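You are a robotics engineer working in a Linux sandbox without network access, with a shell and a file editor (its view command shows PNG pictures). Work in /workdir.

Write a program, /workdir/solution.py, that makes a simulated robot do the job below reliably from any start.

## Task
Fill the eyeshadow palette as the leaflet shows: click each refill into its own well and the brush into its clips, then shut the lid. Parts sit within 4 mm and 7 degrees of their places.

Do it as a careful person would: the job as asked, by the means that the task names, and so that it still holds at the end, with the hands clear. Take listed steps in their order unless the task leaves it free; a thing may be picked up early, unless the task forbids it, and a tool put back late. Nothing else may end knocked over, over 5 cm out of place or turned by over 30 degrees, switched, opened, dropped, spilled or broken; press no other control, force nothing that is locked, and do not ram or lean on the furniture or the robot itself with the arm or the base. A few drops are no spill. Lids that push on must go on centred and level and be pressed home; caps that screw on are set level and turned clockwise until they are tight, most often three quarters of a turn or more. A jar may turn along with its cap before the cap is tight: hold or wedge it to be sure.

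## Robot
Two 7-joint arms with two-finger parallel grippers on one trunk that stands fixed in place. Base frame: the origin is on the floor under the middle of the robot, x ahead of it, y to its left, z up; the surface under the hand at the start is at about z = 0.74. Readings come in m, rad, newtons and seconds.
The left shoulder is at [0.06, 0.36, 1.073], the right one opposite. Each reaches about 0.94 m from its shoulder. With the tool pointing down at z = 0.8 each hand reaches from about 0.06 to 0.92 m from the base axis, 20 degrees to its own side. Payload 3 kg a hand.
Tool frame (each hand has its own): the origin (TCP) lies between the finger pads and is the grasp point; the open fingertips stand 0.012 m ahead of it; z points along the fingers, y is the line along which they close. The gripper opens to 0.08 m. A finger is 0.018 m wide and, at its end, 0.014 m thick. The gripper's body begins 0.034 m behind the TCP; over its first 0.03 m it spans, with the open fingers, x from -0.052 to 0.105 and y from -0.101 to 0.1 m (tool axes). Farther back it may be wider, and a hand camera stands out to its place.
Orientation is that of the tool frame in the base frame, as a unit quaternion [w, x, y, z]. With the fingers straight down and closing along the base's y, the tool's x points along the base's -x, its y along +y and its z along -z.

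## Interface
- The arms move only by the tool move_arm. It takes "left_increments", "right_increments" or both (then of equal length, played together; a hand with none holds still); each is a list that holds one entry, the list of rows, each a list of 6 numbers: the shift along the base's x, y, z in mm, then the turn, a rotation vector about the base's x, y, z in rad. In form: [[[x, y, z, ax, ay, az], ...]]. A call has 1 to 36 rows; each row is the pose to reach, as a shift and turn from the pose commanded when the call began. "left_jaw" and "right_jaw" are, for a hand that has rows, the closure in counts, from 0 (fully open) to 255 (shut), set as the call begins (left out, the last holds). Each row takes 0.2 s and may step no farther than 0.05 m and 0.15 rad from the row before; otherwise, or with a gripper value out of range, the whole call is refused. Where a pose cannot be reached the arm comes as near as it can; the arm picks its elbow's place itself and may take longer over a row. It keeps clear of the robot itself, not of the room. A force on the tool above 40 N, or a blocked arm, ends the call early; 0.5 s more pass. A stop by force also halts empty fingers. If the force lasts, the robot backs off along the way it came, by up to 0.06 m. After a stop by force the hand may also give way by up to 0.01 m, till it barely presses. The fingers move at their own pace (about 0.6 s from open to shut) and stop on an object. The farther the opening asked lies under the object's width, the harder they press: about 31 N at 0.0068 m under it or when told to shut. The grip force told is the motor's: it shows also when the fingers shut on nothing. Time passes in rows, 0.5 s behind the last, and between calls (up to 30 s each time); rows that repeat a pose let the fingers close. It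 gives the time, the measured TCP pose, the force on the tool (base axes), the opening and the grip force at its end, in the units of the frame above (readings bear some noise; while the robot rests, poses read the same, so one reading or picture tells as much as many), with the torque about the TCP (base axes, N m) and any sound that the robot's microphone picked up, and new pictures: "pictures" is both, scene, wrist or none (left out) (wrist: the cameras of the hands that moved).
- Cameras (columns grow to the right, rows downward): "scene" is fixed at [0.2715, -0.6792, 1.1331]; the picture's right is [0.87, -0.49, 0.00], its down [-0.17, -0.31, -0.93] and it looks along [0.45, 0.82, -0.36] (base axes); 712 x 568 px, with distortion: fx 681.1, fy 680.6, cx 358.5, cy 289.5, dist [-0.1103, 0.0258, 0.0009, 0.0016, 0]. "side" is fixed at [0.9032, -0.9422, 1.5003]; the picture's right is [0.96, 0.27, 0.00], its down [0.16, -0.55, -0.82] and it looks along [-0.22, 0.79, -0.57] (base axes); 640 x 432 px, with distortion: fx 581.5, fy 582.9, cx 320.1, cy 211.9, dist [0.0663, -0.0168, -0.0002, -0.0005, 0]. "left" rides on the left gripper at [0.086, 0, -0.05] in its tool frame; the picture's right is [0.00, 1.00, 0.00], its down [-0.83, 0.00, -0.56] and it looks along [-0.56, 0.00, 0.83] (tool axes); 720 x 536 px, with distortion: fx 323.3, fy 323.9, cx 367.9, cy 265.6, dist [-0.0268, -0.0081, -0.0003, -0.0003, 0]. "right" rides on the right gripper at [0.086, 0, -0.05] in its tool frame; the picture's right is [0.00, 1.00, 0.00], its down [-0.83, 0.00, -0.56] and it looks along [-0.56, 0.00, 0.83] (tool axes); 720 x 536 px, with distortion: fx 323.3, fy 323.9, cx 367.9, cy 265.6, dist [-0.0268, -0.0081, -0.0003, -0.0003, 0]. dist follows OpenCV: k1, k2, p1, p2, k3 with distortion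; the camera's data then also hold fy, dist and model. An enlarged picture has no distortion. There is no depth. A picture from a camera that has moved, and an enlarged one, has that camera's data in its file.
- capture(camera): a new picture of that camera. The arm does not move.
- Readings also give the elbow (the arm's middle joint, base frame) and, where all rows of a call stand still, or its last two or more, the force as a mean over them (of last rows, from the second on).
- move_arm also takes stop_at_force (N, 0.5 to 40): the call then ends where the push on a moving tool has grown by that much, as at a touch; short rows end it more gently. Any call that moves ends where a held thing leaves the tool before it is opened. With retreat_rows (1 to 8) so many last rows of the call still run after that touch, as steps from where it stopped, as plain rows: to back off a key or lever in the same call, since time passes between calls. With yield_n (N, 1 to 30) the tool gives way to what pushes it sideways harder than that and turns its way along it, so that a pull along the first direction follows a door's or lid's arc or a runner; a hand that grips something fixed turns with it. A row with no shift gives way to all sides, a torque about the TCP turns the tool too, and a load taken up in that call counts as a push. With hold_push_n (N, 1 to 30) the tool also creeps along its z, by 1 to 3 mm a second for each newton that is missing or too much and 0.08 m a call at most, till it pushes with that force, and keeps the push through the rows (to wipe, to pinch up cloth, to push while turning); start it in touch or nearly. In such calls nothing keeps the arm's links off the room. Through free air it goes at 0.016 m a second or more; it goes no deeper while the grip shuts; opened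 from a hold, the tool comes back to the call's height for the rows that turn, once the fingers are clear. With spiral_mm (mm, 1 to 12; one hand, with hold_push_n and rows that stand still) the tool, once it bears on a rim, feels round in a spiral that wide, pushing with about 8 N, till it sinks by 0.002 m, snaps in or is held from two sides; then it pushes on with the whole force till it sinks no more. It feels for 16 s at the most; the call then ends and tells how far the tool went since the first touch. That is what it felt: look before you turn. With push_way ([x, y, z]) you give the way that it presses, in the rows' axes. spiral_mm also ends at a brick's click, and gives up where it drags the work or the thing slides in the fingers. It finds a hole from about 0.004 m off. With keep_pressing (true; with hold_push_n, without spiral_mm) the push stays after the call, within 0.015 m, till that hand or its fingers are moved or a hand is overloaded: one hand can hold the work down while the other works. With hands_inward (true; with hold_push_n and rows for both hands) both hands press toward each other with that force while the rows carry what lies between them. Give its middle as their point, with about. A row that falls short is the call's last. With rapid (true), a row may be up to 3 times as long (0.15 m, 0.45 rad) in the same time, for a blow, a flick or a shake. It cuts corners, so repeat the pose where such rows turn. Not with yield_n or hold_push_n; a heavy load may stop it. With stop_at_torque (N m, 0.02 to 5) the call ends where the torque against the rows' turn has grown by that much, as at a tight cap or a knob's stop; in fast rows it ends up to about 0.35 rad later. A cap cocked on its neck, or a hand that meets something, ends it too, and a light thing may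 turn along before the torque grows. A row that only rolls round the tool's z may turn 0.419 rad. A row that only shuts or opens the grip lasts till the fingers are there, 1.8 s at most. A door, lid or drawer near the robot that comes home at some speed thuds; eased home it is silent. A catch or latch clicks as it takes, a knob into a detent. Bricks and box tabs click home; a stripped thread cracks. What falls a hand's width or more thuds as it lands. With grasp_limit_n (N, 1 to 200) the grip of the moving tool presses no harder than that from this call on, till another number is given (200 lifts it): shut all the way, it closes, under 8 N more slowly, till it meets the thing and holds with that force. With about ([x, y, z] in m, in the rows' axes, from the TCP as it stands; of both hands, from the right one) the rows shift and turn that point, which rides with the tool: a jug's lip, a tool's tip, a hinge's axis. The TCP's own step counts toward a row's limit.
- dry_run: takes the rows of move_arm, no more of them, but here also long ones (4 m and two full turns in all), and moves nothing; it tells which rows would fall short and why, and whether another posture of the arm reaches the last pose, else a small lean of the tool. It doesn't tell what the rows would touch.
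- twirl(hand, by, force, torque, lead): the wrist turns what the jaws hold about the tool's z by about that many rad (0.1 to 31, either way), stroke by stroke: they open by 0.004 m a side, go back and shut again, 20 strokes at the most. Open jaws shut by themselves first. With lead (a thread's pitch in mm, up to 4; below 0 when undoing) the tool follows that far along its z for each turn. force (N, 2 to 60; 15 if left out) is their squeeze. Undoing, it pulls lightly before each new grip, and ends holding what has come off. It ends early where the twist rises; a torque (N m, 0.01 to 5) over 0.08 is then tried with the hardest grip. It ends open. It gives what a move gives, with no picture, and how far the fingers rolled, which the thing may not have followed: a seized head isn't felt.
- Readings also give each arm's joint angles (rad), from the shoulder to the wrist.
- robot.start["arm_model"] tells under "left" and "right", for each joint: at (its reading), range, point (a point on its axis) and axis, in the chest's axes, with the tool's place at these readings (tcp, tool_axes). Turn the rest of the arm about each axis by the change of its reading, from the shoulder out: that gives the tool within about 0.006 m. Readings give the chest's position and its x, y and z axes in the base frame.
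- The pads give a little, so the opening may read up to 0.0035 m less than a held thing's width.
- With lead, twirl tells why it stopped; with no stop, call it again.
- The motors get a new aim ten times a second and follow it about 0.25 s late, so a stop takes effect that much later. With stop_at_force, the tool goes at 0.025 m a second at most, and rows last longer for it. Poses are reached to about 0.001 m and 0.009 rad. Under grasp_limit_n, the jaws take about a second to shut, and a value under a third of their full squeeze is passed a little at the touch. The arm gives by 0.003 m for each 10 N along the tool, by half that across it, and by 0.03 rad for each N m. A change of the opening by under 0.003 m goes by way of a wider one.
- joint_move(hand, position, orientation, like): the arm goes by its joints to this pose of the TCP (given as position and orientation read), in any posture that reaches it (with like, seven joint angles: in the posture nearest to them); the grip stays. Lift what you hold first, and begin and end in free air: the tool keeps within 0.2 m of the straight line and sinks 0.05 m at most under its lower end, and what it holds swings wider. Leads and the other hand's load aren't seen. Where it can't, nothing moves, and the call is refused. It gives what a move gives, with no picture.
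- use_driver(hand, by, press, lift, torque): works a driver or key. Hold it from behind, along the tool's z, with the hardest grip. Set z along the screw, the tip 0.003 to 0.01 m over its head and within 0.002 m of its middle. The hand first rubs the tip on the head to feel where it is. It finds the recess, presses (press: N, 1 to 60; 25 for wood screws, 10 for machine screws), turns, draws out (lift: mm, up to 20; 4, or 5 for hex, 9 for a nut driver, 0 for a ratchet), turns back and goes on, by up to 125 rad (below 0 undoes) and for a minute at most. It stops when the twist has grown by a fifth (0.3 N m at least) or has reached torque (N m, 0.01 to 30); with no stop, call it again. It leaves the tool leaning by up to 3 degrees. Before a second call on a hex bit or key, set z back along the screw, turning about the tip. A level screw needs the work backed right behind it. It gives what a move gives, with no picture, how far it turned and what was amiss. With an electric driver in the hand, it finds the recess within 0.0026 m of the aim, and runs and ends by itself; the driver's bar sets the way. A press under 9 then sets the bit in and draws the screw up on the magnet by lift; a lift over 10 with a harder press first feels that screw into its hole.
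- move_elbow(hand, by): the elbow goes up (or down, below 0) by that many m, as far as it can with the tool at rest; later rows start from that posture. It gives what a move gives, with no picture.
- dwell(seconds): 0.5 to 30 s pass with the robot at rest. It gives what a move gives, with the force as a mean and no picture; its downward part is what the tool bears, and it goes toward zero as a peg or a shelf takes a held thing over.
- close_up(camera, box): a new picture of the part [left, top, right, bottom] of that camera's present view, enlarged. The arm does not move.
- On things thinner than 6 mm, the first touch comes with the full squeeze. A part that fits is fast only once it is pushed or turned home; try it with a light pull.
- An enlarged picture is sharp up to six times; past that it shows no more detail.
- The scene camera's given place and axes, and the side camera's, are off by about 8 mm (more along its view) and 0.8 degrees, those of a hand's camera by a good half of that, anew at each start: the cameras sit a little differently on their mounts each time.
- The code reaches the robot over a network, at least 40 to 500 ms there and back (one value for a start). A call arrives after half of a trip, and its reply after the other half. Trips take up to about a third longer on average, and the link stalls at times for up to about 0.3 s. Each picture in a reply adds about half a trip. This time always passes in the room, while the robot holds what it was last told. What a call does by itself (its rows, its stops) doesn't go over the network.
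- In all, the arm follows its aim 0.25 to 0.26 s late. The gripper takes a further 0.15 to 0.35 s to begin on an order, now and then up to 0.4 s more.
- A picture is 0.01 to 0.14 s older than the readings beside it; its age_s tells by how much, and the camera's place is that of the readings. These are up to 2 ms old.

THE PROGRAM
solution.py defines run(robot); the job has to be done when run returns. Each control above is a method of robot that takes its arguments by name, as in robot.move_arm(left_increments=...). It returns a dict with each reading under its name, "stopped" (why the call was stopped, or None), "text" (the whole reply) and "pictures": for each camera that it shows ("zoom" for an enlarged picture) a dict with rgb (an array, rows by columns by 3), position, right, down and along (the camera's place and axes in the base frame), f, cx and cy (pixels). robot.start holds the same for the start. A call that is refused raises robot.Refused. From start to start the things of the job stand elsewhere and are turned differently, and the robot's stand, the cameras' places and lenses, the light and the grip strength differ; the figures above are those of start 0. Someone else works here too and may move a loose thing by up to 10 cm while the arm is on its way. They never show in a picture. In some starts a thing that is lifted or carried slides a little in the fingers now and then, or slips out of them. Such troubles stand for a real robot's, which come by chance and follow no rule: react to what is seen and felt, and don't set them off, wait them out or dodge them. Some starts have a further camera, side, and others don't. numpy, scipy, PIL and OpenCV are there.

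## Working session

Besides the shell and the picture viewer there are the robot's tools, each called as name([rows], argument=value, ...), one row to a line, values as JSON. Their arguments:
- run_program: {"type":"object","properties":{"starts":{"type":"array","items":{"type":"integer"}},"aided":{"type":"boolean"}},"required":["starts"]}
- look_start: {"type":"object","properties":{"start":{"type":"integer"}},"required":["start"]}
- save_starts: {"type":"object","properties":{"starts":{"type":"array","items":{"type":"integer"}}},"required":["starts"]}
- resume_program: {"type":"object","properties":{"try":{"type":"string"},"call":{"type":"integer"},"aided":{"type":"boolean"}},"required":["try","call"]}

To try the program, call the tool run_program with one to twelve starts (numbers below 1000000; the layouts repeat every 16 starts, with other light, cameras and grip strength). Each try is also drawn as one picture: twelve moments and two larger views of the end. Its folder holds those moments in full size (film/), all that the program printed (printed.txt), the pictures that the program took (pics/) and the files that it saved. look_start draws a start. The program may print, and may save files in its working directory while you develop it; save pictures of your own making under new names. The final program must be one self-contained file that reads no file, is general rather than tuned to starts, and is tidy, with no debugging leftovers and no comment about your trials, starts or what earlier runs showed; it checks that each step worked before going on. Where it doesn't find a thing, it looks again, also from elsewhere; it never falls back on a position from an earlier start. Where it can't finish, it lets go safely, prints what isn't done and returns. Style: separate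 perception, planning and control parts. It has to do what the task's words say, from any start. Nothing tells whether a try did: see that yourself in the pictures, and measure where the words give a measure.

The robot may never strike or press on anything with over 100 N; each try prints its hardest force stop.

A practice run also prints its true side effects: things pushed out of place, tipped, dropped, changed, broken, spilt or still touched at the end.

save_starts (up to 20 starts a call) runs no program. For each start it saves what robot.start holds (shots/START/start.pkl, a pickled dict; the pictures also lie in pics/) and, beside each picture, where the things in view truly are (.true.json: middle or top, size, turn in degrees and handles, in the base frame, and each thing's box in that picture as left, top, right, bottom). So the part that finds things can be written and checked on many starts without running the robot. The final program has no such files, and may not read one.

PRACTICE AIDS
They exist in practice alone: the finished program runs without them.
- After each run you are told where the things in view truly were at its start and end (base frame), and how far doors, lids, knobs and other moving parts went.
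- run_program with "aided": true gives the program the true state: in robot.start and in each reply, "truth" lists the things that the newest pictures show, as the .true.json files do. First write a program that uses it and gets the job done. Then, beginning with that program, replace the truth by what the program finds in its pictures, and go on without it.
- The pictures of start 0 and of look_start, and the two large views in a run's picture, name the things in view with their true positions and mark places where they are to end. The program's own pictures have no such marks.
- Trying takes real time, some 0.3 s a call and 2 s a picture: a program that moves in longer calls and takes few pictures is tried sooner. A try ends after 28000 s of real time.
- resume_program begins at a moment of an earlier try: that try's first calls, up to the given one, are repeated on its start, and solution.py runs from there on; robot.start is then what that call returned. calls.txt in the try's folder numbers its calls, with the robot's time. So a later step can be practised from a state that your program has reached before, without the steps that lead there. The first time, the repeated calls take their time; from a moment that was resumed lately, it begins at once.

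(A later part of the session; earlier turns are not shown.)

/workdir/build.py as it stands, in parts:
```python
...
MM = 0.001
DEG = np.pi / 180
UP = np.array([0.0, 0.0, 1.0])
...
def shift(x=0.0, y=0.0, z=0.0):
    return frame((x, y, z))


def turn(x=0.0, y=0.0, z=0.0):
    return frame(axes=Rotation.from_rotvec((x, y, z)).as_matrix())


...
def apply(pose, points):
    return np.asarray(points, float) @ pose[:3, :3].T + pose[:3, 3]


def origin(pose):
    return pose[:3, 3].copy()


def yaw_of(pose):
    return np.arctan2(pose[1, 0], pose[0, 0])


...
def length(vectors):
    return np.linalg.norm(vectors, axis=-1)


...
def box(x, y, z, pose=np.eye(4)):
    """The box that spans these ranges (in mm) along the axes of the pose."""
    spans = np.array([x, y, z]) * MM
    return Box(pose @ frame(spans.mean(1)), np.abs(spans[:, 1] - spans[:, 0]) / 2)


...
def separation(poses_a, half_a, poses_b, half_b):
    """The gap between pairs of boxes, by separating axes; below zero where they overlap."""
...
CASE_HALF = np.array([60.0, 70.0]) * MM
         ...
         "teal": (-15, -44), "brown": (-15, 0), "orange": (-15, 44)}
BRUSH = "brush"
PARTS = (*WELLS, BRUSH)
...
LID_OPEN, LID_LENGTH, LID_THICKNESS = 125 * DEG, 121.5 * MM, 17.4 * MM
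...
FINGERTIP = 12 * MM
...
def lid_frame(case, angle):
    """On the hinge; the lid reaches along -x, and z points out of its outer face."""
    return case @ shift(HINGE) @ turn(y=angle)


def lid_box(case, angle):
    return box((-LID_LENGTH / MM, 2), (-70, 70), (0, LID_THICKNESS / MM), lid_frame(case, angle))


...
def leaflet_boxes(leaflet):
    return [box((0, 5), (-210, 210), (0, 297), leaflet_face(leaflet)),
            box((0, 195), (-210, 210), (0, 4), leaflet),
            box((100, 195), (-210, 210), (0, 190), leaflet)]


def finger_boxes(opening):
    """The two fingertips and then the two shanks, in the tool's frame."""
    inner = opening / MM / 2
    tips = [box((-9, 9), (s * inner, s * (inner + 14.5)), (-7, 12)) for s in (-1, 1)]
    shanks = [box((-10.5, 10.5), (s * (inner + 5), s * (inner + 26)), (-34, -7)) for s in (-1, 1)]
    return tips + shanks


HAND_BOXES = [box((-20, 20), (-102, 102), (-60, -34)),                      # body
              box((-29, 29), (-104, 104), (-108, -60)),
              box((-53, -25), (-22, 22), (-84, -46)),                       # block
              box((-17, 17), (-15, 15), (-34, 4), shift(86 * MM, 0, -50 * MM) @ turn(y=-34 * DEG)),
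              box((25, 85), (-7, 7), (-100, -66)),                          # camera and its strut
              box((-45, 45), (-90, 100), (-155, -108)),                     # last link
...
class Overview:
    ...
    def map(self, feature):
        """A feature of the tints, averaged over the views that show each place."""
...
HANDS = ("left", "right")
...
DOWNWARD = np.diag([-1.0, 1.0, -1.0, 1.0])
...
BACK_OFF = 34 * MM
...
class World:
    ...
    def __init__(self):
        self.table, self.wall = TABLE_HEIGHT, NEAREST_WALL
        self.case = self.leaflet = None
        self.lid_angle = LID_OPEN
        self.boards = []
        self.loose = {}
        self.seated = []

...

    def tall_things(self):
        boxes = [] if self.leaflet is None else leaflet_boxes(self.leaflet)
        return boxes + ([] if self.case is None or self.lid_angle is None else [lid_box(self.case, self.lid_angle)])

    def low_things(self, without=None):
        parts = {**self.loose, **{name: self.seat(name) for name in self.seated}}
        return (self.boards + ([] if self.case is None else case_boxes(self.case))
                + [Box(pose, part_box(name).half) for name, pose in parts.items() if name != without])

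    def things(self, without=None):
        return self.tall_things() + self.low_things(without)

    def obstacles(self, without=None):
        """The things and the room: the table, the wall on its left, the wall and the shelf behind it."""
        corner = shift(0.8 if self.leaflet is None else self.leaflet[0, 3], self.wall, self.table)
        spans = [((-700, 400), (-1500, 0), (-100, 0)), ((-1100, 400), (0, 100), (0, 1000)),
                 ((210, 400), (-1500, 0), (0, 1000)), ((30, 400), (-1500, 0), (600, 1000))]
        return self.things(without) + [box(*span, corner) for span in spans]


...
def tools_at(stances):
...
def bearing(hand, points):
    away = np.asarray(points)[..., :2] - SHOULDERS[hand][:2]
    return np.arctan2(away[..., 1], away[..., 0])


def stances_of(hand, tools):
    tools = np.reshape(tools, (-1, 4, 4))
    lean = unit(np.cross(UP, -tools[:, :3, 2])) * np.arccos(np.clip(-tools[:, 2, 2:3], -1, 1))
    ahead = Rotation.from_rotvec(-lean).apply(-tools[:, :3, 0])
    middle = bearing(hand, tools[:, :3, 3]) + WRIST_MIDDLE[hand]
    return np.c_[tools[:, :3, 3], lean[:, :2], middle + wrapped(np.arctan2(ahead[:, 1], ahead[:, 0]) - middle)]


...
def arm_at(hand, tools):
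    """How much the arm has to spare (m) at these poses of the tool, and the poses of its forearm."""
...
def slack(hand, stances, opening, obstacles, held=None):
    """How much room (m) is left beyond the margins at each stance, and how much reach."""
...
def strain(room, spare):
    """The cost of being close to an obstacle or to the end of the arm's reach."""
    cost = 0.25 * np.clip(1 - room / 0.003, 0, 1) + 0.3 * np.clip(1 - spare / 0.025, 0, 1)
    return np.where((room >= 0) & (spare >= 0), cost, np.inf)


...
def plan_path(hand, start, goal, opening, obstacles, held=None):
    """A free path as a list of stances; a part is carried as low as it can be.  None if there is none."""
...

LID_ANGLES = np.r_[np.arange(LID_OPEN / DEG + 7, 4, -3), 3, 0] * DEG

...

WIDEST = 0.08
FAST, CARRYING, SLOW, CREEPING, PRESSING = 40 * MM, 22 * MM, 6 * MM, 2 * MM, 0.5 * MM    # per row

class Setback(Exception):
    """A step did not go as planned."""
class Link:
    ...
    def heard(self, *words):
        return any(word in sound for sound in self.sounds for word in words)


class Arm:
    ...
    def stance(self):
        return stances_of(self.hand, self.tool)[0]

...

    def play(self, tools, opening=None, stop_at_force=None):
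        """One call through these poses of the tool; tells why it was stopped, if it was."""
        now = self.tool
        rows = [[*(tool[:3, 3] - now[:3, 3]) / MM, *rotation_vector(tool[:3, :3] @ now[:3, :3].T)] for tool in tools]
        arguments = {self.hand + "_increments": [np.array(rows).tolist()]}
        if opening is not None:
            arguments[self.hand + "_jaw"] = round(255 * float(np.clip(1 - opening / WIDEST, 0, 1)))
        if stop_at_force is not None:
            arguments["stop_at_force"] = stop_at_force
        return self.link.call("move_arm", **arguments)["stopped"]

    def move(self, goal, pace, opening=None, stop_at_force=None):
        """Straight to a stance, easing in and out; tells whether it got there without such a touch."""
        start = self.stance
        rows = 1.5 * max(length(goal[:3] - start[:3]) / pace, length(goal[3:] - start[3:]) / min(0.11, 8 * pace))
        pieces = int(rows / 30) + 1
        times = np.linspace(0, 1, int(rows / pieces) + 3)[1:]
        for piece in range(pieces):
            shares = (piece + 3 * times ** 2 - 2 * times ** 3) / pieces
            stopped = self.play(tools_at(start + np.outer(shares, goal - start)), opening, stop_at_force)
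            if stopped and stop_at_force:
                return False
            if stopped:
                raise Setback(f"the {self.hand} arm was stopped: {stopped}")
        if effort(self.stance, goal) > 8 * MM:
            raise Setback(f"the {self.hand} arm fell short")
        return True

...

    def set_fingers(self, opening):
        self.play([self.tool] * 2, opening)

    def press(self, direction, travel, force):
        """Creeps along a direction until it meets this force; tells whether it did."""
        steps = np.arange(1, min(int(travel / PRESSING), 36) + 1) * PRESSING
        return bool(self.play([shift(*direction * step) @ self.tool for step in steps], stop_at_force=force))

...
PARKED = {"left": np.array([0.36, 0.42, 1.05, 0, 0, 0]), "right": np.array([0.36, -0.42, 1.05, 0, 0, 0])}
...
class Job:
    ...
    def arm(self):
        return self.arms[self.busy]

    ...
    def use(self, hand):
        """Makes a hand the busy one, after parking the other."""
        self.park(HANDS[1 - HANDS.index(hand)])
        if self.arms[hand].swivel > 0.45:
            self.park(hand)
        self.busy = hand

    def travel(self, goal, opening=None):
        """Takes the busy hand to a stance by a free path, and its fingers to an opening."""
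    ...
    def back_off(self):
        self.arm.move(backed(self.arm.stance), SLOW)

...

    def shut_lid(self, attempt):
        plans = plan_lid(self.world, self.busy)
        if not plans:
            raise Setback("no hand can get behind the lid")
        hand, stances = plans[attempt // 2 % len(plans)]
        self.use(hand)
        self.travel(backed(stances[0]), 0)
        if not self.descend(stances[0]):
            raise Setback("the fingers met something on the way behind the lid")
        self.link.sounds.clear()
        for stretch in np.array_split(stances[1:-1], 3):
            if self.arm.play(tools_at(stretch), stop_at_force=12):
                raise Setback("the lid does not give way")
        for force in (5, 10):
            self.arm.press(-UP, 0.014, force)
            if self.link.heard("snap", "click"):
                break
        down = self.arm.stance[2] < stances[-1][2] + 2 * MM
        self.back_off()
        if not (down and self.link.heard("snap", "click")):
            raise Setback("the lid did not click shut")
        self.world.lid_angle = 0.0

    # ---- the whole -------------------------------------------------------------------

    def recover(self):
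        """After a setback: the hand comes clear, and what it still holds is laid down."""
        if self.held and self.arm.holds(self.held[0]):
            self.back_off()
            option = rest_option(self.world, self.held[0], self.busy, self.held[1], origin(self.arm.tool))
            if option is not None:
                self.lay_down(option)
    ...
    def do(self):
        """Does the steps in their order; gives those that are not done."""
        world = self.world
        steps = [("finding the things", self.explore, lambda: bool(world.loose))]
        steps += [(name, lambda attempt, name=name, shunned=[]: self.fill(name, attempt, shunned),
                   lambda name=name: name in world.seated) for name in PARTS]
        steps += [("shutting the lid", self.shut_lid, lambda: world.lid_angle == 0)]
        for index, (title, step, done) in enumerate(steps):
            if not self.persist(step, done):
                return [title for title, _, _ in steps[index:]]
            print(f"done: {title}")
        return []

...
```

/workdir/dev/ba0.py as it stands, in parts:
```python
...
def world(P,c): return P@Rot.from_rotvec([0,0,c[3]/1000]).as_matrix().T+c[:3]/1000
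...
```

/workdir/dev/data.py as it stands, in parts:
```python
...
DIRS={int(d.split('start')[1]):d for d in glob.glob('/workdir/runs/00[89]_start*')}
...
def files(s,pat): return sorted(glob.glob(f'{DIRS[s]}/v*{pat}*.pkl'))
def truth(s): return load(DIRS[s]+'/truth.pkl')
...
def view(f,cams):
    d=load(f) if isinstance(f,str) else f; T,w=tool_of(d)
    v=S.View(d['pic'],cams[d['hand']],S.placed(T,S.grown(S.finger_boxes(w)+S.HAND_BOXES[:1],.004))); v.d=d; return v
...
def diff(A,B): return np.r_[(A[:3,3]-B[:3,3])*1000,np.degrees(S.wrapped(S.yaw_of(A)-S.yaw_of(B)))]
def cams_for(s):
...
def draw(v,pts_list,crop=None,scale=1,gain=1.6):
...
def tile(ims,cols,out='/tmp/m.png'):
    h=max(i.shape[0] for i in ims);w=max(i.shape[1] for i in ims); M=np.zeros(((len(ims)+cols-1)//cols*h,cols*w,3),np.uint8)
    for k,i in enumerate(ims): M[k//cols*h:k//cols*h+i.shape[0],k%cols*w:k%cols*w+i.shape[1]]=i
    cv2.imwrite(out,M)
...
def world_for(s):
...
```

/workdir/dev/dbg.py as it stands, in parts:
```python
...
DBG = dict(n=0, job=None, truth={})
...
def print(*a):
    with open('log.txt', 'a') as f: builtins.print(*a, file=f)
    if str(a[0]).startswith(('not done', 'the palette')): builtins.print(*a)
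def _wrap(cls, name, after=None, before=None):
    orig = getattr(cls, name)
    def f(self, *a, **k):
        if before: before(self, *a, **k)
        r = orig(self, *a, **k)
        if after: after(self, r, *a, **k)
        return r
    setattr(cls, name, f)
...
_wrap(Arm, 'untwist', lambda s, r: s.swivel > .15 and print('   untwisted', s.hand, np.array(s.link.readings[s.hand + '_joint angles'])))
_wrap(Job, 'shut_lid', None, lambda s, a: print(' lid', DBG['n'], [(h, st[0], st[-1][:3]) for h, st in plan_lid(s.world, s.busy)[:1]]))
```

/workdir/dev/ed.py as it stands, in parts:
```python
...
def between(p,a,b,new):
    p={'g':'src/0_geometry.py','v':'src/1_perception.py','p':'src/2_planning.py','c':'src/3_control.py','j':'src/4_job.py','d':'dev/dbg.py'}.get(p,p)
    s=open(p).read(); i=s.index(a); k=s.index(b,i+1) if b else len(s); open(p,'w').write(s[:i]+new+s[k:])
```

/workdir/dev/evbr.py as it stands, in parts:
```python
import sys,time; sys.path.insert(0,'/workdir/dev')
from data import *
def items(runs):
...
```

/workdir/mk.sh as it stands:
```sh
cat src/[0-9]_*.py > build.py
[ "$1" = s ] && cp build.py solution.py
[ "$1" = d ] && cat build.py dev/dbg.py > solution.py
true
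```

View /tmp/m.png

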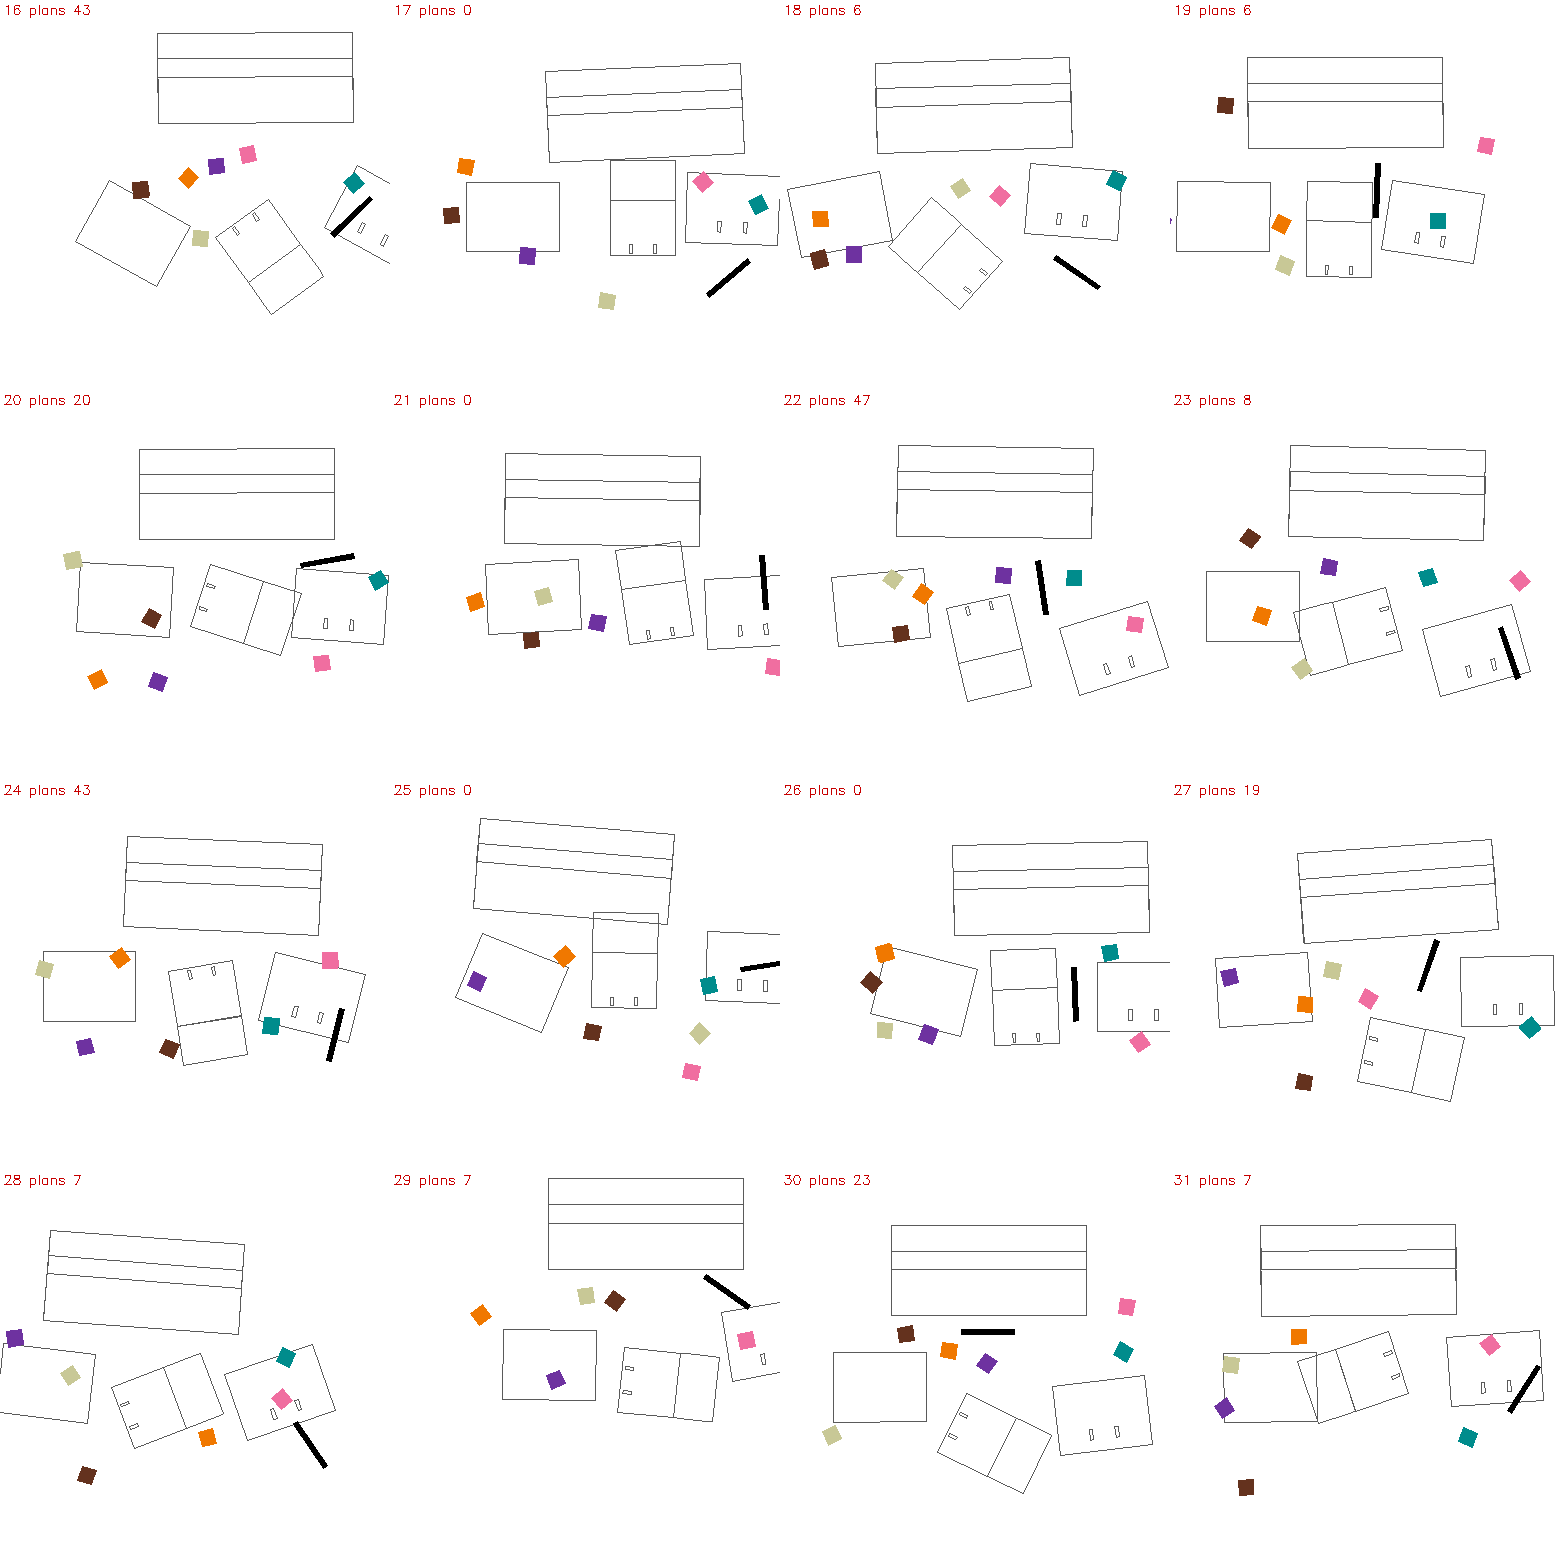

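```bash
cd /workdir; cat > /tmp/e.py <<'E'
import sys; sys.path.insert(0,'/workdir/dev'); from ed import *
between('p','LID_ANGLES = np.r_',None,'''# A place on the rim of the lid's outer face (x, y in the lid's frame), and the way inward from it.
LID_HOLDS = np.array([(-LID_LENGTH, aside * MM, 1, 0) for aside in (0, -25, 25, -50, 50)]
                     + [(22 * MM - LID_LENGTH, side * CASE_HALF[1], 0, -side) for side in (-1, 1)])


def lid_gap(tools, lids, boxes):
    """The gap between boxes that ride on the tools and the lid at these frames."""
    lid = lid_box(np.eye(4))
    return np.min([separation(tools @ b.pose, b.half[None], lids @ lid.pose, lid.half[None]) for b in boxes], 0)


def touching_lid(lids, axes, holds):
    """The poses at which shut fingers with these axes reach in over the rim at a hold, and just touch
    the lid.  As the lid rises they slide toward the rim; sliding the other way would jam it."""
    fingers = (axes[:, None, :3, 2] @ lids[:, :3, :3])[:, 0]
    slant = np.arctan2(np.maximum(fingers[:, 2], 0), np.abs((fingers[:, :2] * holds[:, 2:]).sum(1)) + 1e-6)
    tips = np.c_[holds[:, :2] + 14 * MM * np.cos(slant)[:, None] * holds[:, 2:], 0 * slant + LID_THICKNESS]
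    tools = axes @ shift(z=-FINGERTIP)
    tools[:, :3, 3] += (lids[:, :3, :3] @ tips[..., None])[..., 0] + lids[:, :3, 3]
    for step in 0.02 * 0.5 ** np.arange(9):
        tools[:, :3, 3] -= np.sign(lid_gap(tools, lids, finger_boxes(0)))[:, None] * step * lids[:, :3, 2]
    return tools


def stroke_strain(world, hand, angle, axes, holds):
    """What speaks against pushing the lid at this angle in each of these ways; infinity if it can't be done."""
    lids = np.tile(lid_frame(world.case, angle), (len(axes), 1, 1))
    tools = touching_lid(lids, axes, holds)
    lever = (lid_gap(tools, lids, finger_boxes(0)) - lid_gap(tools, lids @ turn(y=DEG), finger_boxes(0))) / DEG
    room, spare = slack(hand, stances_of(hand, tools), 0, world.obstacles(LID))
    room = np.minimum(room, lid_gap(tools, lids, HAND_BOXES) - 5 * MM)
    return strain(room / 2, spare) + np.where(lever > 0.05, 10 * np.clip(0.09 - lever, 0, 1), np.inf)


def plan_strokes(world, start, end, busy):
    """Ways to push the lid from one angle down to another, best first: a hand, and its stances from
    one that is clear of the lid on."""
    leans = [np.array(lean) * DEG for lean in itertools.product(range(-48, 49, 12), repeat=2) if np.hypot(*lean) < 56]
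    ways = list(itertools.product(leans, yaw_of(world.case) + np.arange(12) * 30 * DEG, LID_HOLDS))
    axes = tools_at([(0, 0, 0, *lean, yaw) for lean, yaw, _ in ways])
    holds = np.array([hold for _, _, hold in ways])
    base = [0.6 * length(lean) + 4 * abs(hold[1]) + 0.1 * abs(np.sin(yaw - yaw_of(world.case))) for lean, yaw, hold in ways]
    found = []
    for hand in HANDS:
        worst = np.where(arm_at(hand, shift(*origin(lid_frame(world.case, end))) @ axes)[0] > -0.15, 0, np.inf)
        for angle in np.linspace(start, end, 4):
            free = np.isfinite(worst)
            if free.any():
                worst[free] = np.maximum(worst[free], stroke_strain(world, hand, angle, axes[free], holds[free]))
        costs = worst + base + 0.1 * (hand != busy)
        found += [(costs[index], hand, index) for index in np.isfinite(costs).nonzero()[0]]
    lids = np.array([lid_frame(world.case, angle) for angle in np.linspace(start, end, 24)])
    for _, hand, index in sorted(found):
        tools = touching_lid(lids, axes[[index] * len(lids)], holds[[index] * len(lids)])
        entry = tools[0] @ np.array([shift(z=-share * BACK_OFF) for share in (1, 0.6, 0.3)])
        stances = stances_of(hand, np.concatenate([entry, tools]))
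        if np.isfinite(strain(*slack(hand, stances[:len(entry)], 0, world.obstacles()))).all():
            yield hand, stances[0], stances[len(entry):]
''')
sub('g','''def lid_box(case, angle):
    return box((-LID_LENGTH / MM, 2), (-70, 70), (0, LID_THICKNESS / MM), lid_frame(case, angle))''','''def lid_box(lid):
    return box((-LID_LENGTH / MM, 2), (-70, 70), (0, LID_THICKNESS / MM), lid)''')
sub('g','BRUSH = "brush"','BRUSH, LID = "brush", "lid"')
sub('p','self.lid_angle = LID_OPEN','self.lid_angles = [LID_OPEN]        # more than one while it is not known how far the lid has gone')
sub('p','''    def tall_things(self):
        boxes = [] if self.leaflet is None else leaflet_boxes(self.leaflet)
        return boxes + ([] if self.case is None or self.lid_angle is None else [lid_box(self.case, self.lid_angle)])
''','''    def tall_things(self, without=None):
        boxes = [] if self.leaflet is None else leaflet_boxes(self.leaflet)
        if self.case is None or without == LID:
            return boxes
        return boxes + [lid_box(lid_frame(self.case, angle)) for angle in self.lid_angles]
''')
sub('p','return self.tall_things() + self.low_things(without)','return self.tall_things(without) + self.low_things(without)')
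E
python3 /tmp/e.py; sh mk.sh; cat > /tmp/l1.py <<'E'
import sys,time; sys.path.insert(0,'/workdir/dev')
from data import *
for s in (map(int,sys.argv[1:]) if sys.argv[1:] else sorted(DIRS)):
    w=world_for(s); w.loose={}; w.seated=list(S.PARTS); o=f'{s} '; t0=time.time()
    for a,b,la in((128,55,125),(66,0,55)):
        w.lid_angles=[la*S.DEG]
        pl=list(S.itertools.islice(S.plan_strokes(w,a*S.DEG,b*S.DEG,'left'),30))
        o+=f' | {len(pl)}'
        if pl:
            h,e,st=pl[0]; room,spare=S.slack(h,st,0,w.obstacles('lid'))
            path=S.plan_path(h,S.PARKED[h],e,.08,w.obstacles()) or S.plan_path(h,S.PARKED[h],e,.0,w.obstacles())
            o+=f' {h} {st[0,:3]} lean {np.degrees(st[0,3:5]).round()} yaw {np.degrees(st[0,5]):.0f} room {room.min()*1000:.1f} spare {spare.min()*1000:.0f} path {path is not None}'
    print(o,round(time.time()-t0),flush=True)
E
python3 /tmp/l1.py
```

```text
16  | 30 left [ 0.492 -0.13   0.829] lean [ 0. -0.] yaw -144 room 14.0 spare 115 path True | 30 left [ 0.588 -0.06   0.875] lean [ 0. -0.] yaw -144 room 4.5 spare 87 path True 3
17  | 2 right [ 0.809 -0.077  0.829] lean [12. -0.] yaw 0 room 0.9 spare 8 path True | 30 left [ 0.69  -0.025  0.875] lean [ 0. -0.] yaw 0 room 4.5 spare 58 path True 2
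18  | 30 left [0.672 0.251 0.829] lean [ 0. -0.] yaw -132 room 14.0 spare 140 path True | 30 left [0.592 0.162 0.875] lean [ 0. -0.] yaw 48 room 4.5 spare 61 path True 2
19  | 30 left [0.763 0.153 0.829] lean [ 0. -0.] yaw -1 room 14.0 spare 62 path True | 30 left [0.644 0.155 0.875] lean [ 0. -0.] yaw -1 room 4.5 spare 158 path True 2
20  | 30 left [ 0.63  -0.121  0.829] lean [ 0. -0.] yaw -108 room 14.0 spare 49 path True | 30 left [ 0.666 -0.008  0.875] lean [ 0. -0.] yaw -108 room 4.5 spare 87 path True 2
21  | 4 left [0.811 0.025 0.826] lean [-48. -12.] yaw 38 room 0.6 spare 41 path True | 30 left [ 0.701 -0.05   0.875] lean [ 0. -0.] yaw 8 room 4.5 spare 35 path True 2
22  | 30 left [0.47  0.044 0.829] lean [ 0. -0.] yaw -167 room 14.0 spare 109 path True | 30 left [0.586 0.071 0.875] lean [ 0. -0.] yaw -167 room 4.5 spare 103 path True 3
23  | 30 left [0.59  0.25  0.829] lean [ 0. -0.] yaw -75 room 14.0 spare 179 path True | 30 left [0.62  0.134 0.875] lean [ 0. -0.] yaw -75 room 4.5 spare 130 path True 2
24  | 30 left [0.522 0.053 0.829] lean [ 0. -0.] yaw 9 room 14.0 spare 121 path True | 30 left [0.64  0.072 0.875] lean [ 0. -0.] yaw -171 room 4.5 spare 70 path True 3
25  | 0 | 30 left [0.749 0.014 0.875] lean [ 0. -0.] yaw -1 room 4.5 spare 25 path True 2
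26  | 30 left [0.788 0.047 0.829] lean [ 0. -0.] yaw 2 room 14.0 spare 2 path True | 30 left [ 0.671 -0.008  0.875] lean [ 0. -0.] yaw 2 room 4.5 spare 83 path True 2
27  | 30 left [ 0.514 -0.114  0.829] lean [ 0. -0.] yaw -102 room 14.0 spare 139 path True | 30 left [0.539 0.003 0.875] lean [ 0. -0.] yaw -102 room 4.5 spare 199 path True 3
28  | 30 left [0.685 0.05  0.829] lean [ 0. -0.] yaw -69 room 14.0 spare 97 path True | 30 left [0.643 0.161 0.875] lean [ 0. -0.] yaw -69 room 4.5 spare 180 path True 2
29  | 30 right [ 0.665 -0.197  0.829] lean [ 0. -0.] yaw 84 room 14.0 spare 106 path True | 30 left [ 0.678 -0.078  0.875] lean [ 0. -0.] yaw -96 room 4.5 spare 38 path True 2
30  | 30 left [ 0.499 -0.048  0.829] lean [ 0. -0.] yaw -116 room 14.0 spare 196 path True | 30 left [0.551 0.059 0.875] lean [ 0. -0.] yaw -116 room 4.5 spare 190 path True 3
31  | 30 left [0.657 0.237 0.829] lean [ 0. -0.] yaw -72 room 14.0 spare 107 path True | 30 left [0.693 0.124 0.875] lean [ 0. -0.] yaw -72 room 4.5 spare 57 path True 2
```

```bash
cd /workdir; cat > /tmp/l2.py <<'E'
import sys,time; sys.path.insert(0,'/workdir/dev')
from data import *
from build import *
rng=np.random.default_rng(0)
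for s in (25,21,17):
  w=world_for(s); w.loose={}; w.seated=list(S.PARTS)
  for hand in HANDS:
    N=40000
    lean=rng.uniform(-70,70,(N,2))*DEG; yaw=rng.uniform(-180,180,N)*DEG
    axes=tools_at(np.c_[np.zeros((N,3)),lean,yaw]); hi=rng.integers(0,len(LID_HOLDS),N); holds=LID_HOLDS[hi]
    lids=np.tile(lid_frame(w.case,127*DEG),(N,1,1)); tools=touching_lid(lids,axes,holds)
    lever=(lid_gap(tools,lids,finger_boxes(0))-lid_gap(tools,lids@turn(y=DEG),finger_boxes(0)))/DEG
    st=stances_of(hand,tools); room,spare=slack(hand,st,0,w.obstacles(LID)); body=lid_gap(tools,lids,HAND_BOXES)-.005
    sc=np.minimum(np.minimum(room,body),np.minimum(spare/4,(lever-.05)/4))
    for i in np.argsort(-sc)[:4]: print(s,hand,'hold',holds[i]*1000,'lean',np.degrees(lean[i]).round(),'yaw',round(np.degrees(st[i,5])),(np.array([room[i],body[i],spare[i],lever[i]])*1000).round(1))
E
python3 /tmp/l2.py; ls runs/015_start25 | head -5; ls runs/015_start25/film
```

```text
25 left hold [  -99.5    70.      0.  -1000. ] lean [-52. -32.] yaw 62 [-0.2  3.6 40.3 89.5]
25 left hold [  -99.5    70.      0.  -1000. ] lean [-40. -36.] yaw 68 [-2.4 -3.5 42.9 72.3]
25 left hold [  -99.5    70.      0.  -1000. ] lean [-58. -25.] yaw 57 [ -4.8   7.8  29.3 100. ]
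25 left hold [  -99.5    70.      0.  -1000. ] lean [-41. -31.] yaw 62 [-4.9 -3.5 37.1 76.2]
25 right hold [-121.5  -50.  1000.     0. ] lean [ 65. -24.] yaw -43 [ -3.8   6.3  11.4 101.4]
25 right hold [-121.5  -50.  1000.     0. ] lean [ 69. -31.] yaw 131 [ -4.3   6.4  17.3 100.6]
25 right hold [ -99.5  -70.     0.  1000. ] lean [ 58. -14.] yaw 147 [ -4.5   6.9   1.9 101.5]
25 right hold [-121.5  -50.  1000.     0. ] lean [ 64. -30.] yaw -45 [-5.4  4.2 18.2 98.5]
21 left hold [  -99.5    70.      0.  -1000. ] lean [-50. -13.] yaw 44 [  4.5   6.   51.4 105. ]
21 left hold [  -99.5    70.      0.  -1000. ] lean [-57. -17.] yaw 48 [  3.9   9.3  59.6 108.4]
21 left hold [-121.5   50.  1000.     0. ] lean [-56. -27.] yaw 46 [ 8.1  3.8 64.9 98.1]
21 left hold [-121.5   50.  1000.     0. ] lean [-48. -14.] yaw 25 [ 6.4  3.6 45.5 70.8]
21 right hold [-121.5  -50.  1000.     0. ] lean [ 58. -14.] yaw 145 [ 1.7  1.8 40.5 95.6]
21 right hold [ -99.5  -70.     0.  1000. ] lean [57. -9.] yaw 149 [ 1.4  5.1 37.  99.4]
21 right hold [-121.5  -50.  1000.     0. ] lean [ 64. -24.] yaw 147 [ 0.7  0.6 54.6 92.7]
21 right hold [-121.5  -50.  1000.     0. ] lean [58. -9.] yaw 147 [-0.7  3.2 32.2 97.9]
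17 left hold [-121.5   50.  1000.     0. ] lean [ -7. -11.] yaw -5 [ 3.5  1.2 12.7 68.1]
17 left hold [  -99.5    70.      0.  -1000. ] lean [-51. -23.] yaw 49 [ 1.2  2.5 71.8 93.3]
17 left hold [-121.5   50.  1000.     0. ] lean [-10.  -7.] yaw 4 [ 2.3  1.2  8.3 75.8]
17 left hold [-121.5   50.  1000.     0. ] lean [-11.  -7.] yaw 8 [ 1.9  0.4  8.3 76. ]
17 right hold [-121.5  -50.  1000.     0. ] lean [10. -2.] yaw 3 [ 2.6  5.6 11.  61.8]
17 right hold [-121.5  -50.  1000.     0. ] lean [ 57. -21.] yaw -35 [ 2.1  2.4 73.2 95.7]
17 right hold [ -99.5  -70.     0.  1000. ] lean [ 48. -18.] yaw -47 [ 3.6  1.8 77.1 94. ]
17 right hold [ -99.5  -70.     0.  1000. ] lean [ 48. -24.] yaw -58 [ 2.9  1.7 89.7 90. ]
calls.txt
film
film.png
pics
printed.txt
00_0s.png
01_26s.png
02_47s.png
03_77s.png
04_114s.png
05_148s.png
06_180s.png
07_225s.png
08_282s.png
09_352s.png
10_417s.png
11_500s.png
```

```bash
cd /workdir; python3 - <<'E'
import sys; sys.path.insert(0,'/workdir/dev')
from data import *
cams,case=cams_for(25)
ims=[]
for f in files(25,'cal')[:8]:
    v=view(f,cams); lid=S.lid_frame(case[v.d['hand']],S.LID_OPEN); b=S.lid_box(lid)
    ims.append(draw(v,[(S.apply(b.pose,S.CORNERS*b.half),(0,0,255))],None,.7,1.3))
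tile(ims[:6],3)
print([ (k,v) for k,v in truth(25).items() if 'case' in k or 'lid' in k or 'leaf' in k])
E
```

```text
[('palette case', {'name': 'palette case', 'centre': [0.708, 0.015, 0.751], 'size': [0.14, 0.12, 0.023], 'yaw': -91.0, 'tilt': 0, 'foot_top_z': [0.74, 0.763]}), ('palette lid', {'name': 'palette lid', 'centre': [0.816, 0.013, 0.797], 'handles': [[0.847, 0.013, 0.85]], 'moves': 'turns', 'axis': [0.02, 1.0, 0.0], 'pivot': [0.77, 0.014, 0.754], 'now': 125.0, 'shut_open': [0.0, 125.0]}), ('palette leaflet', {'name': 'palette leaflet', 'centre': [0.94, 0.124, 0.873], 'size': [0.42, 0.193, 0.265], 'yaw': -95.0, 'tilt': 0, 'foot_top_z': [0.74, 1.005]})]
```

View /tmp/m.png

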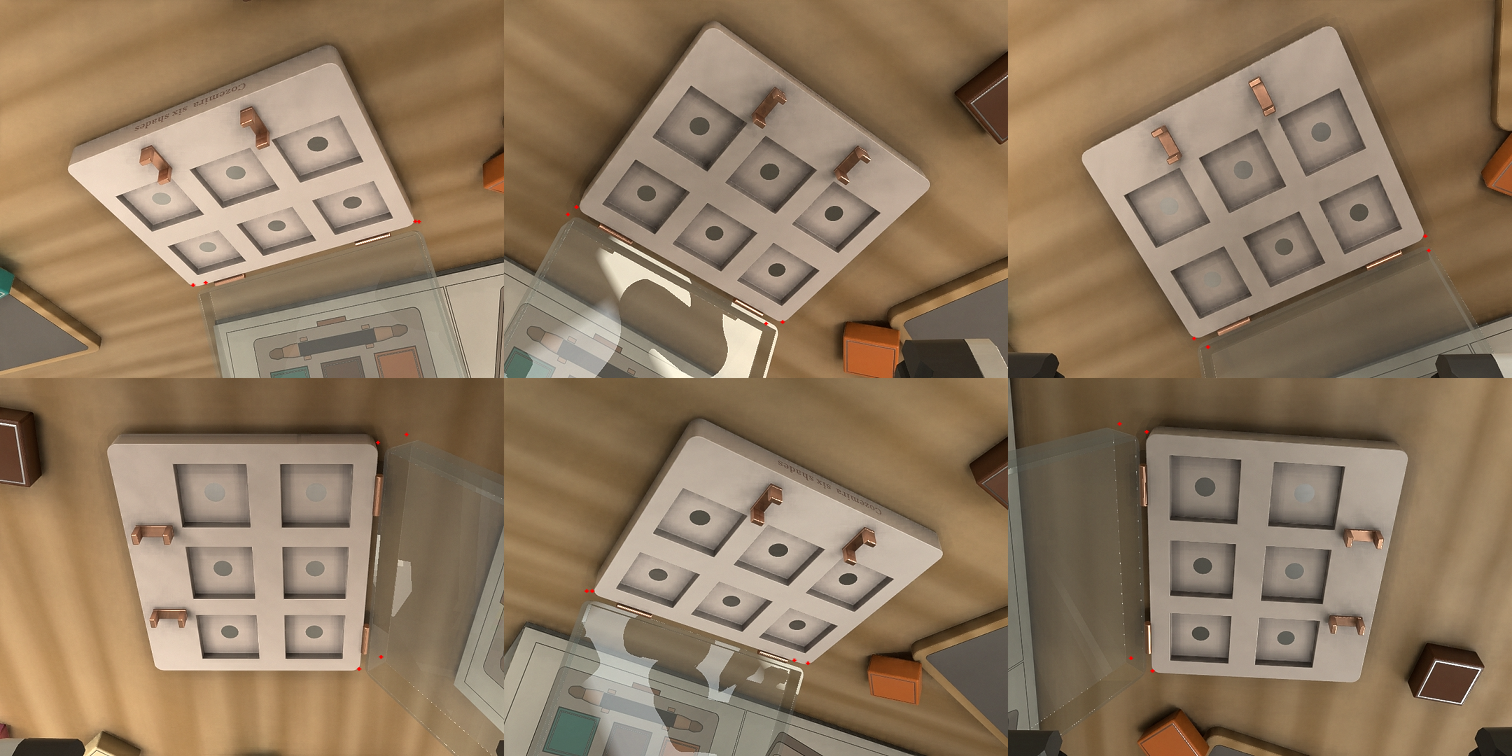

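View /workdir/runs/015_start25/film/11_500s.png

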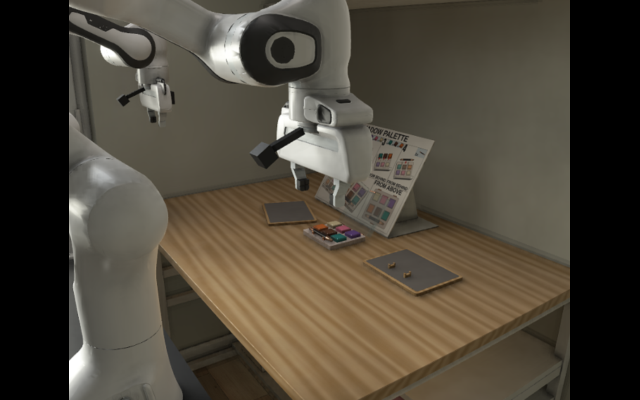

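```bash
cd /workdir; cat > /tmp/e.py <<'E'
import sys; sys.path.insert(0,'/workdir/dev'); from ed import *
between('p',"# A place on the rim of the lid's outer face",None,'''LID_RAISED, WALL_OPENING = 85 * DEG, 16 * MM

Stroke = namedtuple("Stroke", "cost hand entry stances")


def lid_gap(tools, lids, boxes):
    """The gaps between boxes that ride on the tools and the lid at these frames."""
    lid = lid_box(np.eye(4))
    return np.min([separation(tools @ b.pose, b.half[None], lids @ lid.pose, lid.half[None]) for b in boxes], 0)


def behind_lid(lids, axes, aside):
    """The poses at which shut fingers with these axes reach over the lid's edge and just touch its
    outside.  They start deep and slide toward the edge; sliding the other way would jam the lid."""
    overhang = np.clip(lids[:, :3, 2] @ axes[:3, 2], 0, 1)
    tools = np.tile(axes @ shift(z=-FINGERTIP), (len(lids), 1, 1))
    tools[:, :3, 3] += [apply(lid, (depth - LID_LENGTH, aside, LID_THICKNESS))
                        for lid, depth in zip(lids, 14 * MM * np.sqrt(1 - overhang ** 2))]
    for step in 0.02 * 0.5 ** np.arange(9):
        tools[:, :3, 3] -= np.sign(lid_gap(tools, lids, finger_boxes(0)))[:, None] * step * lids[:, :3, 2]
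    return tools


def stroke_along(world, hand, entry, tools, lids, opening, cost):
    stances = stances_of(hand, [entry, *tools])
    room, spare = slack(hand, stances, opening, world.obstacles(LID))
    room = min(room.min(), lid_gap(tools, lids, HAND_BOXES).min() - 5 * MM)
    cost += strain(room, spare.min()) if np.abs(np.diff(stances[:, 5])).max() < 1 else np.inf
    return Stroke(cost, hand, stances[0], stances[1:])


def cheapest_first(strokes):
    return sorted((stroke for stroke in strokes if np.isfinite(stroke.cost)), key=lambda stroke: stroke.cost)


def plan_pushes(world, start):
    """Ways to push the lid shut from behind, from an angle on."""
    lids = np.array([lid_frame(world.case, angle) for angle in np.linspace(start + 6 * DEG, 0, 45)])
    strokes = []
    for hand, quarter, lean, aside in itertools.product(HANDS, range(4), (0, 10 * DEG, 20 * DEG), (0, -0.03, 0.03)):
        way = bearing(hand, origin(world.case))
        axes = turn(lean * np.sin(way), -lean * np.cos(way)) @ turn(z=yaw_of(world.case) + quarter * np.pi / 2)
        tools = behind_lid(lids, axes @ DOWNWARD, aside)
        cost = lean + 5 * abs(aside) + 0.1 * (quarter % 2)
        strokes.append(stroke_along(world, hand, tools[0] @ shift(z=-BACK_OFF), tools, lids, 0, cost))
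    return cheapest_first(strokes)


def plan_raises(world):
    """Ways to take the lid by a side wall, from inside, and raise it: for a lid that leaves no room
    behind it.  The stances lead from the raised lid to the open one."""
    lids = np.array([lid_frame(world.case, angle) for angle in np.linspace(LID_RAISED, LID_OPEN, 16)])
    strokes = []
    for hand, side, slant, flip in itertools.product(HANDS, (-1, 1), np.array([25, 35, 45]) * DEG, (0, np.pi)):
        tip = shift(36 * MM - LID_LENGTH, side * (CASE_HALF[1] - MM), 12 * MM - 9 * MM * np.sin(slant))
        hold = tip @ turn(y=slant) @ turn(z=flip) @ shift(z=-FINGERTIP)
        entry = lids[0] @ shift(z=-0.028) @ hold
        strokes.append(stroke_along(world, hand, entry, lids @ hold, lids, WALL_OPENING, abs(slant - 40 * DEG)))
    return cheapest_first(strokes)
''')
between('j',"    def shut_lid(self, attempt):","    # ---- the whole",'''    def begin_stroke(self, strokes, attempt, opening):
        """Takes a hand to the first stance of a stroke, another one at each attempt; gives the rest."""
        if not strokes:
            raise Setback("no hand can get at the lid")
        stroke = strokes[attempt % len(strokes)]
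        self.use(stroke.hand)
        self.travel(stroke.entry, opening)
        if not self.arm.move(stroke.stances[0], CREEPING * 1.5, stop_at_force=7):
            self.arm.move(stroke.entry, SLOW)
            raise Setback("the fingers met something on the way to the lid")
        return stroke

    def sweep(self, stances):
        for stretch in np.array_split(stances, len(stances) // 16 + 1):
            if self.arm.play(tools_at(stretch), stop_at_force=12):
                raise Setback("the lid does not give way")

    def raise_lid(self, attempt):
        stroke = self.begin_stroke(plan_raises(self.world), attempt, WALL_OPENING)
        self.world.lid_angles = np.linspace(LID_RAISED, LID_OPEN, 4)
        try:
            self.sweep(stroke.stances[1:])
            self.arm.set_fingers(0, grasp_limit_n=GENTLE_GRIP)
            self.sweep(stroke.stances[-2::-1])
        finally:
            self.arm.set_fingers(WALL_OPENING)
            self.arm.move(stroke.entry, SLOW)
        self.world.lid_angles = [LID_RAISED]

    def shut_lid(self, attempt):
        """Pushes the lid down from behind until it clicks; a lid too near the leaflet is raised first."""
        pushes = plan_pushes(self.world, LID_OPEN)
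        if not pushes or pushes[0].cost > 0.4 and attempt % 2 == 0:
            self.raise_lid(attempt // 2)
            pushes = plan_pushes(self.world, LID_RAISED)
        stroke = self.begin_stroke(pushes, attempt // 2, 0)
        self.world.lid_angles = np.linspace(0, LID_OPEN, 10)
        self.link.sounds.clear()
        self.sweep(stroke.stances[1:-1])
        for force in (5, 10):
            self.arm.press(-UP, 0.014, force)
            if self.link.heard("snap", "click"):
                break
        down = abs(self.arm.stance[2] - stroke.stances[-1][2]) < 2.5 * MM
        self.back_off()
        if not (down and self.link.heard("snap", "click")):
            raise Setback("the lid did not click shut")
        self.world.lid_angles = [0]

''')
sub('j','lambda: world.lid_angle == 0','lambda: max(world.lid_angles) == 0')
sub('c','def play(self, tools, opening=None, stop_at_force=None):','def play(self, tools, opening=None, **limits):')
sub('c','''        if stop_at_force is not None:
            arguments["stop_at_force"] = stop_at_force
''','''        arguments.update({key: limit for key, limit in limits.items() if limit is not None})
''')
sub('c','goal - start)), opening, stop_at_force)','goal - start)), opening, stop_at_force=stop_at_force)')
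sub('c','''    def set_fingers(self, opening):
        self.play([self.tool] * 2, opening)''','''    def set_fingers(self, opening, **limits):
        self.play([self.tool] * 2, opening, **limits)''')
sub('c','WIDEST = 0.08\n','WIDEST, GENTLE_GRIP = 0.08, 12\n')
between('d',"_wrap(Job, 'shut_lid'",None,'''_wrap(Job, 'begin_stroke', lambda s, r, *a: print(' stroke', DBG['n'], r.hand, round(r.cost, 2), r.stances[0], r.stances[-1]))
_wrap(Job, 'sweep', lambda s, r, *a: print('  swept', DBG['n'], s.arm.stance * 1000, s.link.readings[s.busy + '_force'], s.arm.opening, s.link.readings[s.busy + '_gripper_force']))
''')
E
python3 /tmp/e.py; sh mk.sh; cat > /tmp/l1.py <<'E'
import sys,time; sys.path.insert(0,'/workdir/dev')
from data import *
for s in (map(int,sys.argv[1:]) if sys.argv[1:] else sorted(DIRS)):
    w=world_for(s); w.loose={}; w.seated=list(S.PARTS); o=f'{s} '; t0=time.time()
    for pl in (S.plan_pushes(w,S.LID_OPEN),S.plan_raises(w),S.plan_pushes(w,S.LID_RAISED)):
        o+=f' | {len(pl)}'
        if pl:
            c,h,e,st=pl[0]
            o+=f' c{c:.2f} {h[0]} lean {np.degrees(st[0,3:5]).round()} yaw {np.degrees(st[0,5]):.0f} '
    print(o,round(time.time()-t0),flush=True)
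E
python3 /tmp/l1.py; grep -n -i -E "heard|close_up" runs/015_start25/calls.txt | tail -3; tail -22 runs/015_start25/calls.txt | cut -c1-200
```

```text
16  | 40 c0.00 l lean [ 0. -0.] yaw -144  | 5 c0.09 l lean [-35.  49.] yaw -144  | 63 c0.00 l lean [ 0. -0.] yaw -144  1
17  | 0 | 18 c0.09 l lean [  0. -60.] yaw 0  | 51 c0.00 r lean [ 0. -0.] yaw 0  1
18  | 6 c0.00 l lean [ 0. -0.] yaw 48  | 18 c0.09 l lean [ 45. -40.] yaw -132  | 53 c0.00 l lean [ 0. -0.] yaw 48  1
19  | 6 c0.00 l lean [ 0. -0.] yaw -1  | 15 c0.09 l lean [ -1. -60.] yaw -1  | 46 c0.00 l lean [ 0. -0.] yaw -1  1
20  | 19 c0.00 l lean [ 0. -0.] yaw -108  | 9 c0.09 l lean [-57.  19.] yaw -108  | 61 c0.00 l lean [ 0. -0.] yaw -108  1
21  | 0 | 15 c0.09 l lean [  8. -59.] yaw 8  | 51 c0.00 r lean [ 0. -0.] yaw 8  1
22  | 40 c0.00 l lean [ 0. -0.] yaw -167  | 5 c0.09 l lean [-13.  58.] yaw -167  | 54 c0.00 l lean [ 0. -0.] yaw -167  1
23  | 7 c0.00 l lean [ 0. -0.] yaw -75  | 7 c0.09 l lean [58. 16.] yaw -75  | 50 c0.00 l lean [ 0. -0.] yaw -75  1
24  | 38 c0.00 l lean [ 0. -0.] yaw -171  | 2 c0.38 l lean [-8. 49.] yaw -171  | 48 c0.00 l lean [ 0. -0.] yaw -171  1
25  | 0 | 9 c0.09 l lean [ -1. -60.] yaw -1  | 30 c0.29 l lean [-5. -9.] yaw -1  1
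26  | 0 | 20 c0.09 l lean [  2. -60.] yaw 2  | 54 c0.00 l lean [ 0. -0.] yaw 2  1
27  | 17 c0.00 l lean [ 0. -0.] yaw -102  | 10 c0.09 l lean [-59.  12.] yaw -102  | 53 c0.00 l lean [ 0. -0.] yaw -102  1
28  | 7 c0.00 l lean [ 0. -0.] yaw -69  | 4 c0.09 l lean [-56. -22.] yaw -69  | 43 c0.00 l lean [ 0. -0.] yaw -69  1
29  | 6 c0.00 r lean [ 0. -0.] yaw 84  | 4 c0.09 l lean [-60.   6.] yaw -96  | 50 c0.00 r lean [ 0. -0.] yaw 84  1
30  | 29 c0.00 l lean [ 0. -0.] yaw -116  | 10 c0.09 l lean [-54.  26.] yaw -116  | 61 c0.00 l lean [ 0. -0.] yaw -116  1
31  | 6 c0.00 l lean [ 0. -0.] yaw -72  | 5 c0.09 r lean [57. 19.] yaw 108  | 44 c0.00 l lean [ 0. -0.] yaw -72  1
214:214 467.6 s close_up
217:217 472.2 s close_up
220:220 477.3 s close_up
204 437.6 s move_arm
205 440.4 s move_arm
206 446.3 s move_arm
207 452.1 s move_arm
208 452.3 s close_up
209 454.8 s move_arm
210 457.5 s move_arm
211 459.1 s move_arm
212 461.9 s move_arm
213 467.3 s move_arm
214 467.6 s close_up
215 469.6 s move_arm
216 471.9 s move_arm
217 472.2 s close_up
218 474.2 s move_arm
219 477.0 s move_arm
220 477.3 s close_up
221 478.7 s move_arm
222 480.5 s move_arm
223 482.8 s move_arm
224 485.6 s move_arm
225 500.0 s move_arm
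```

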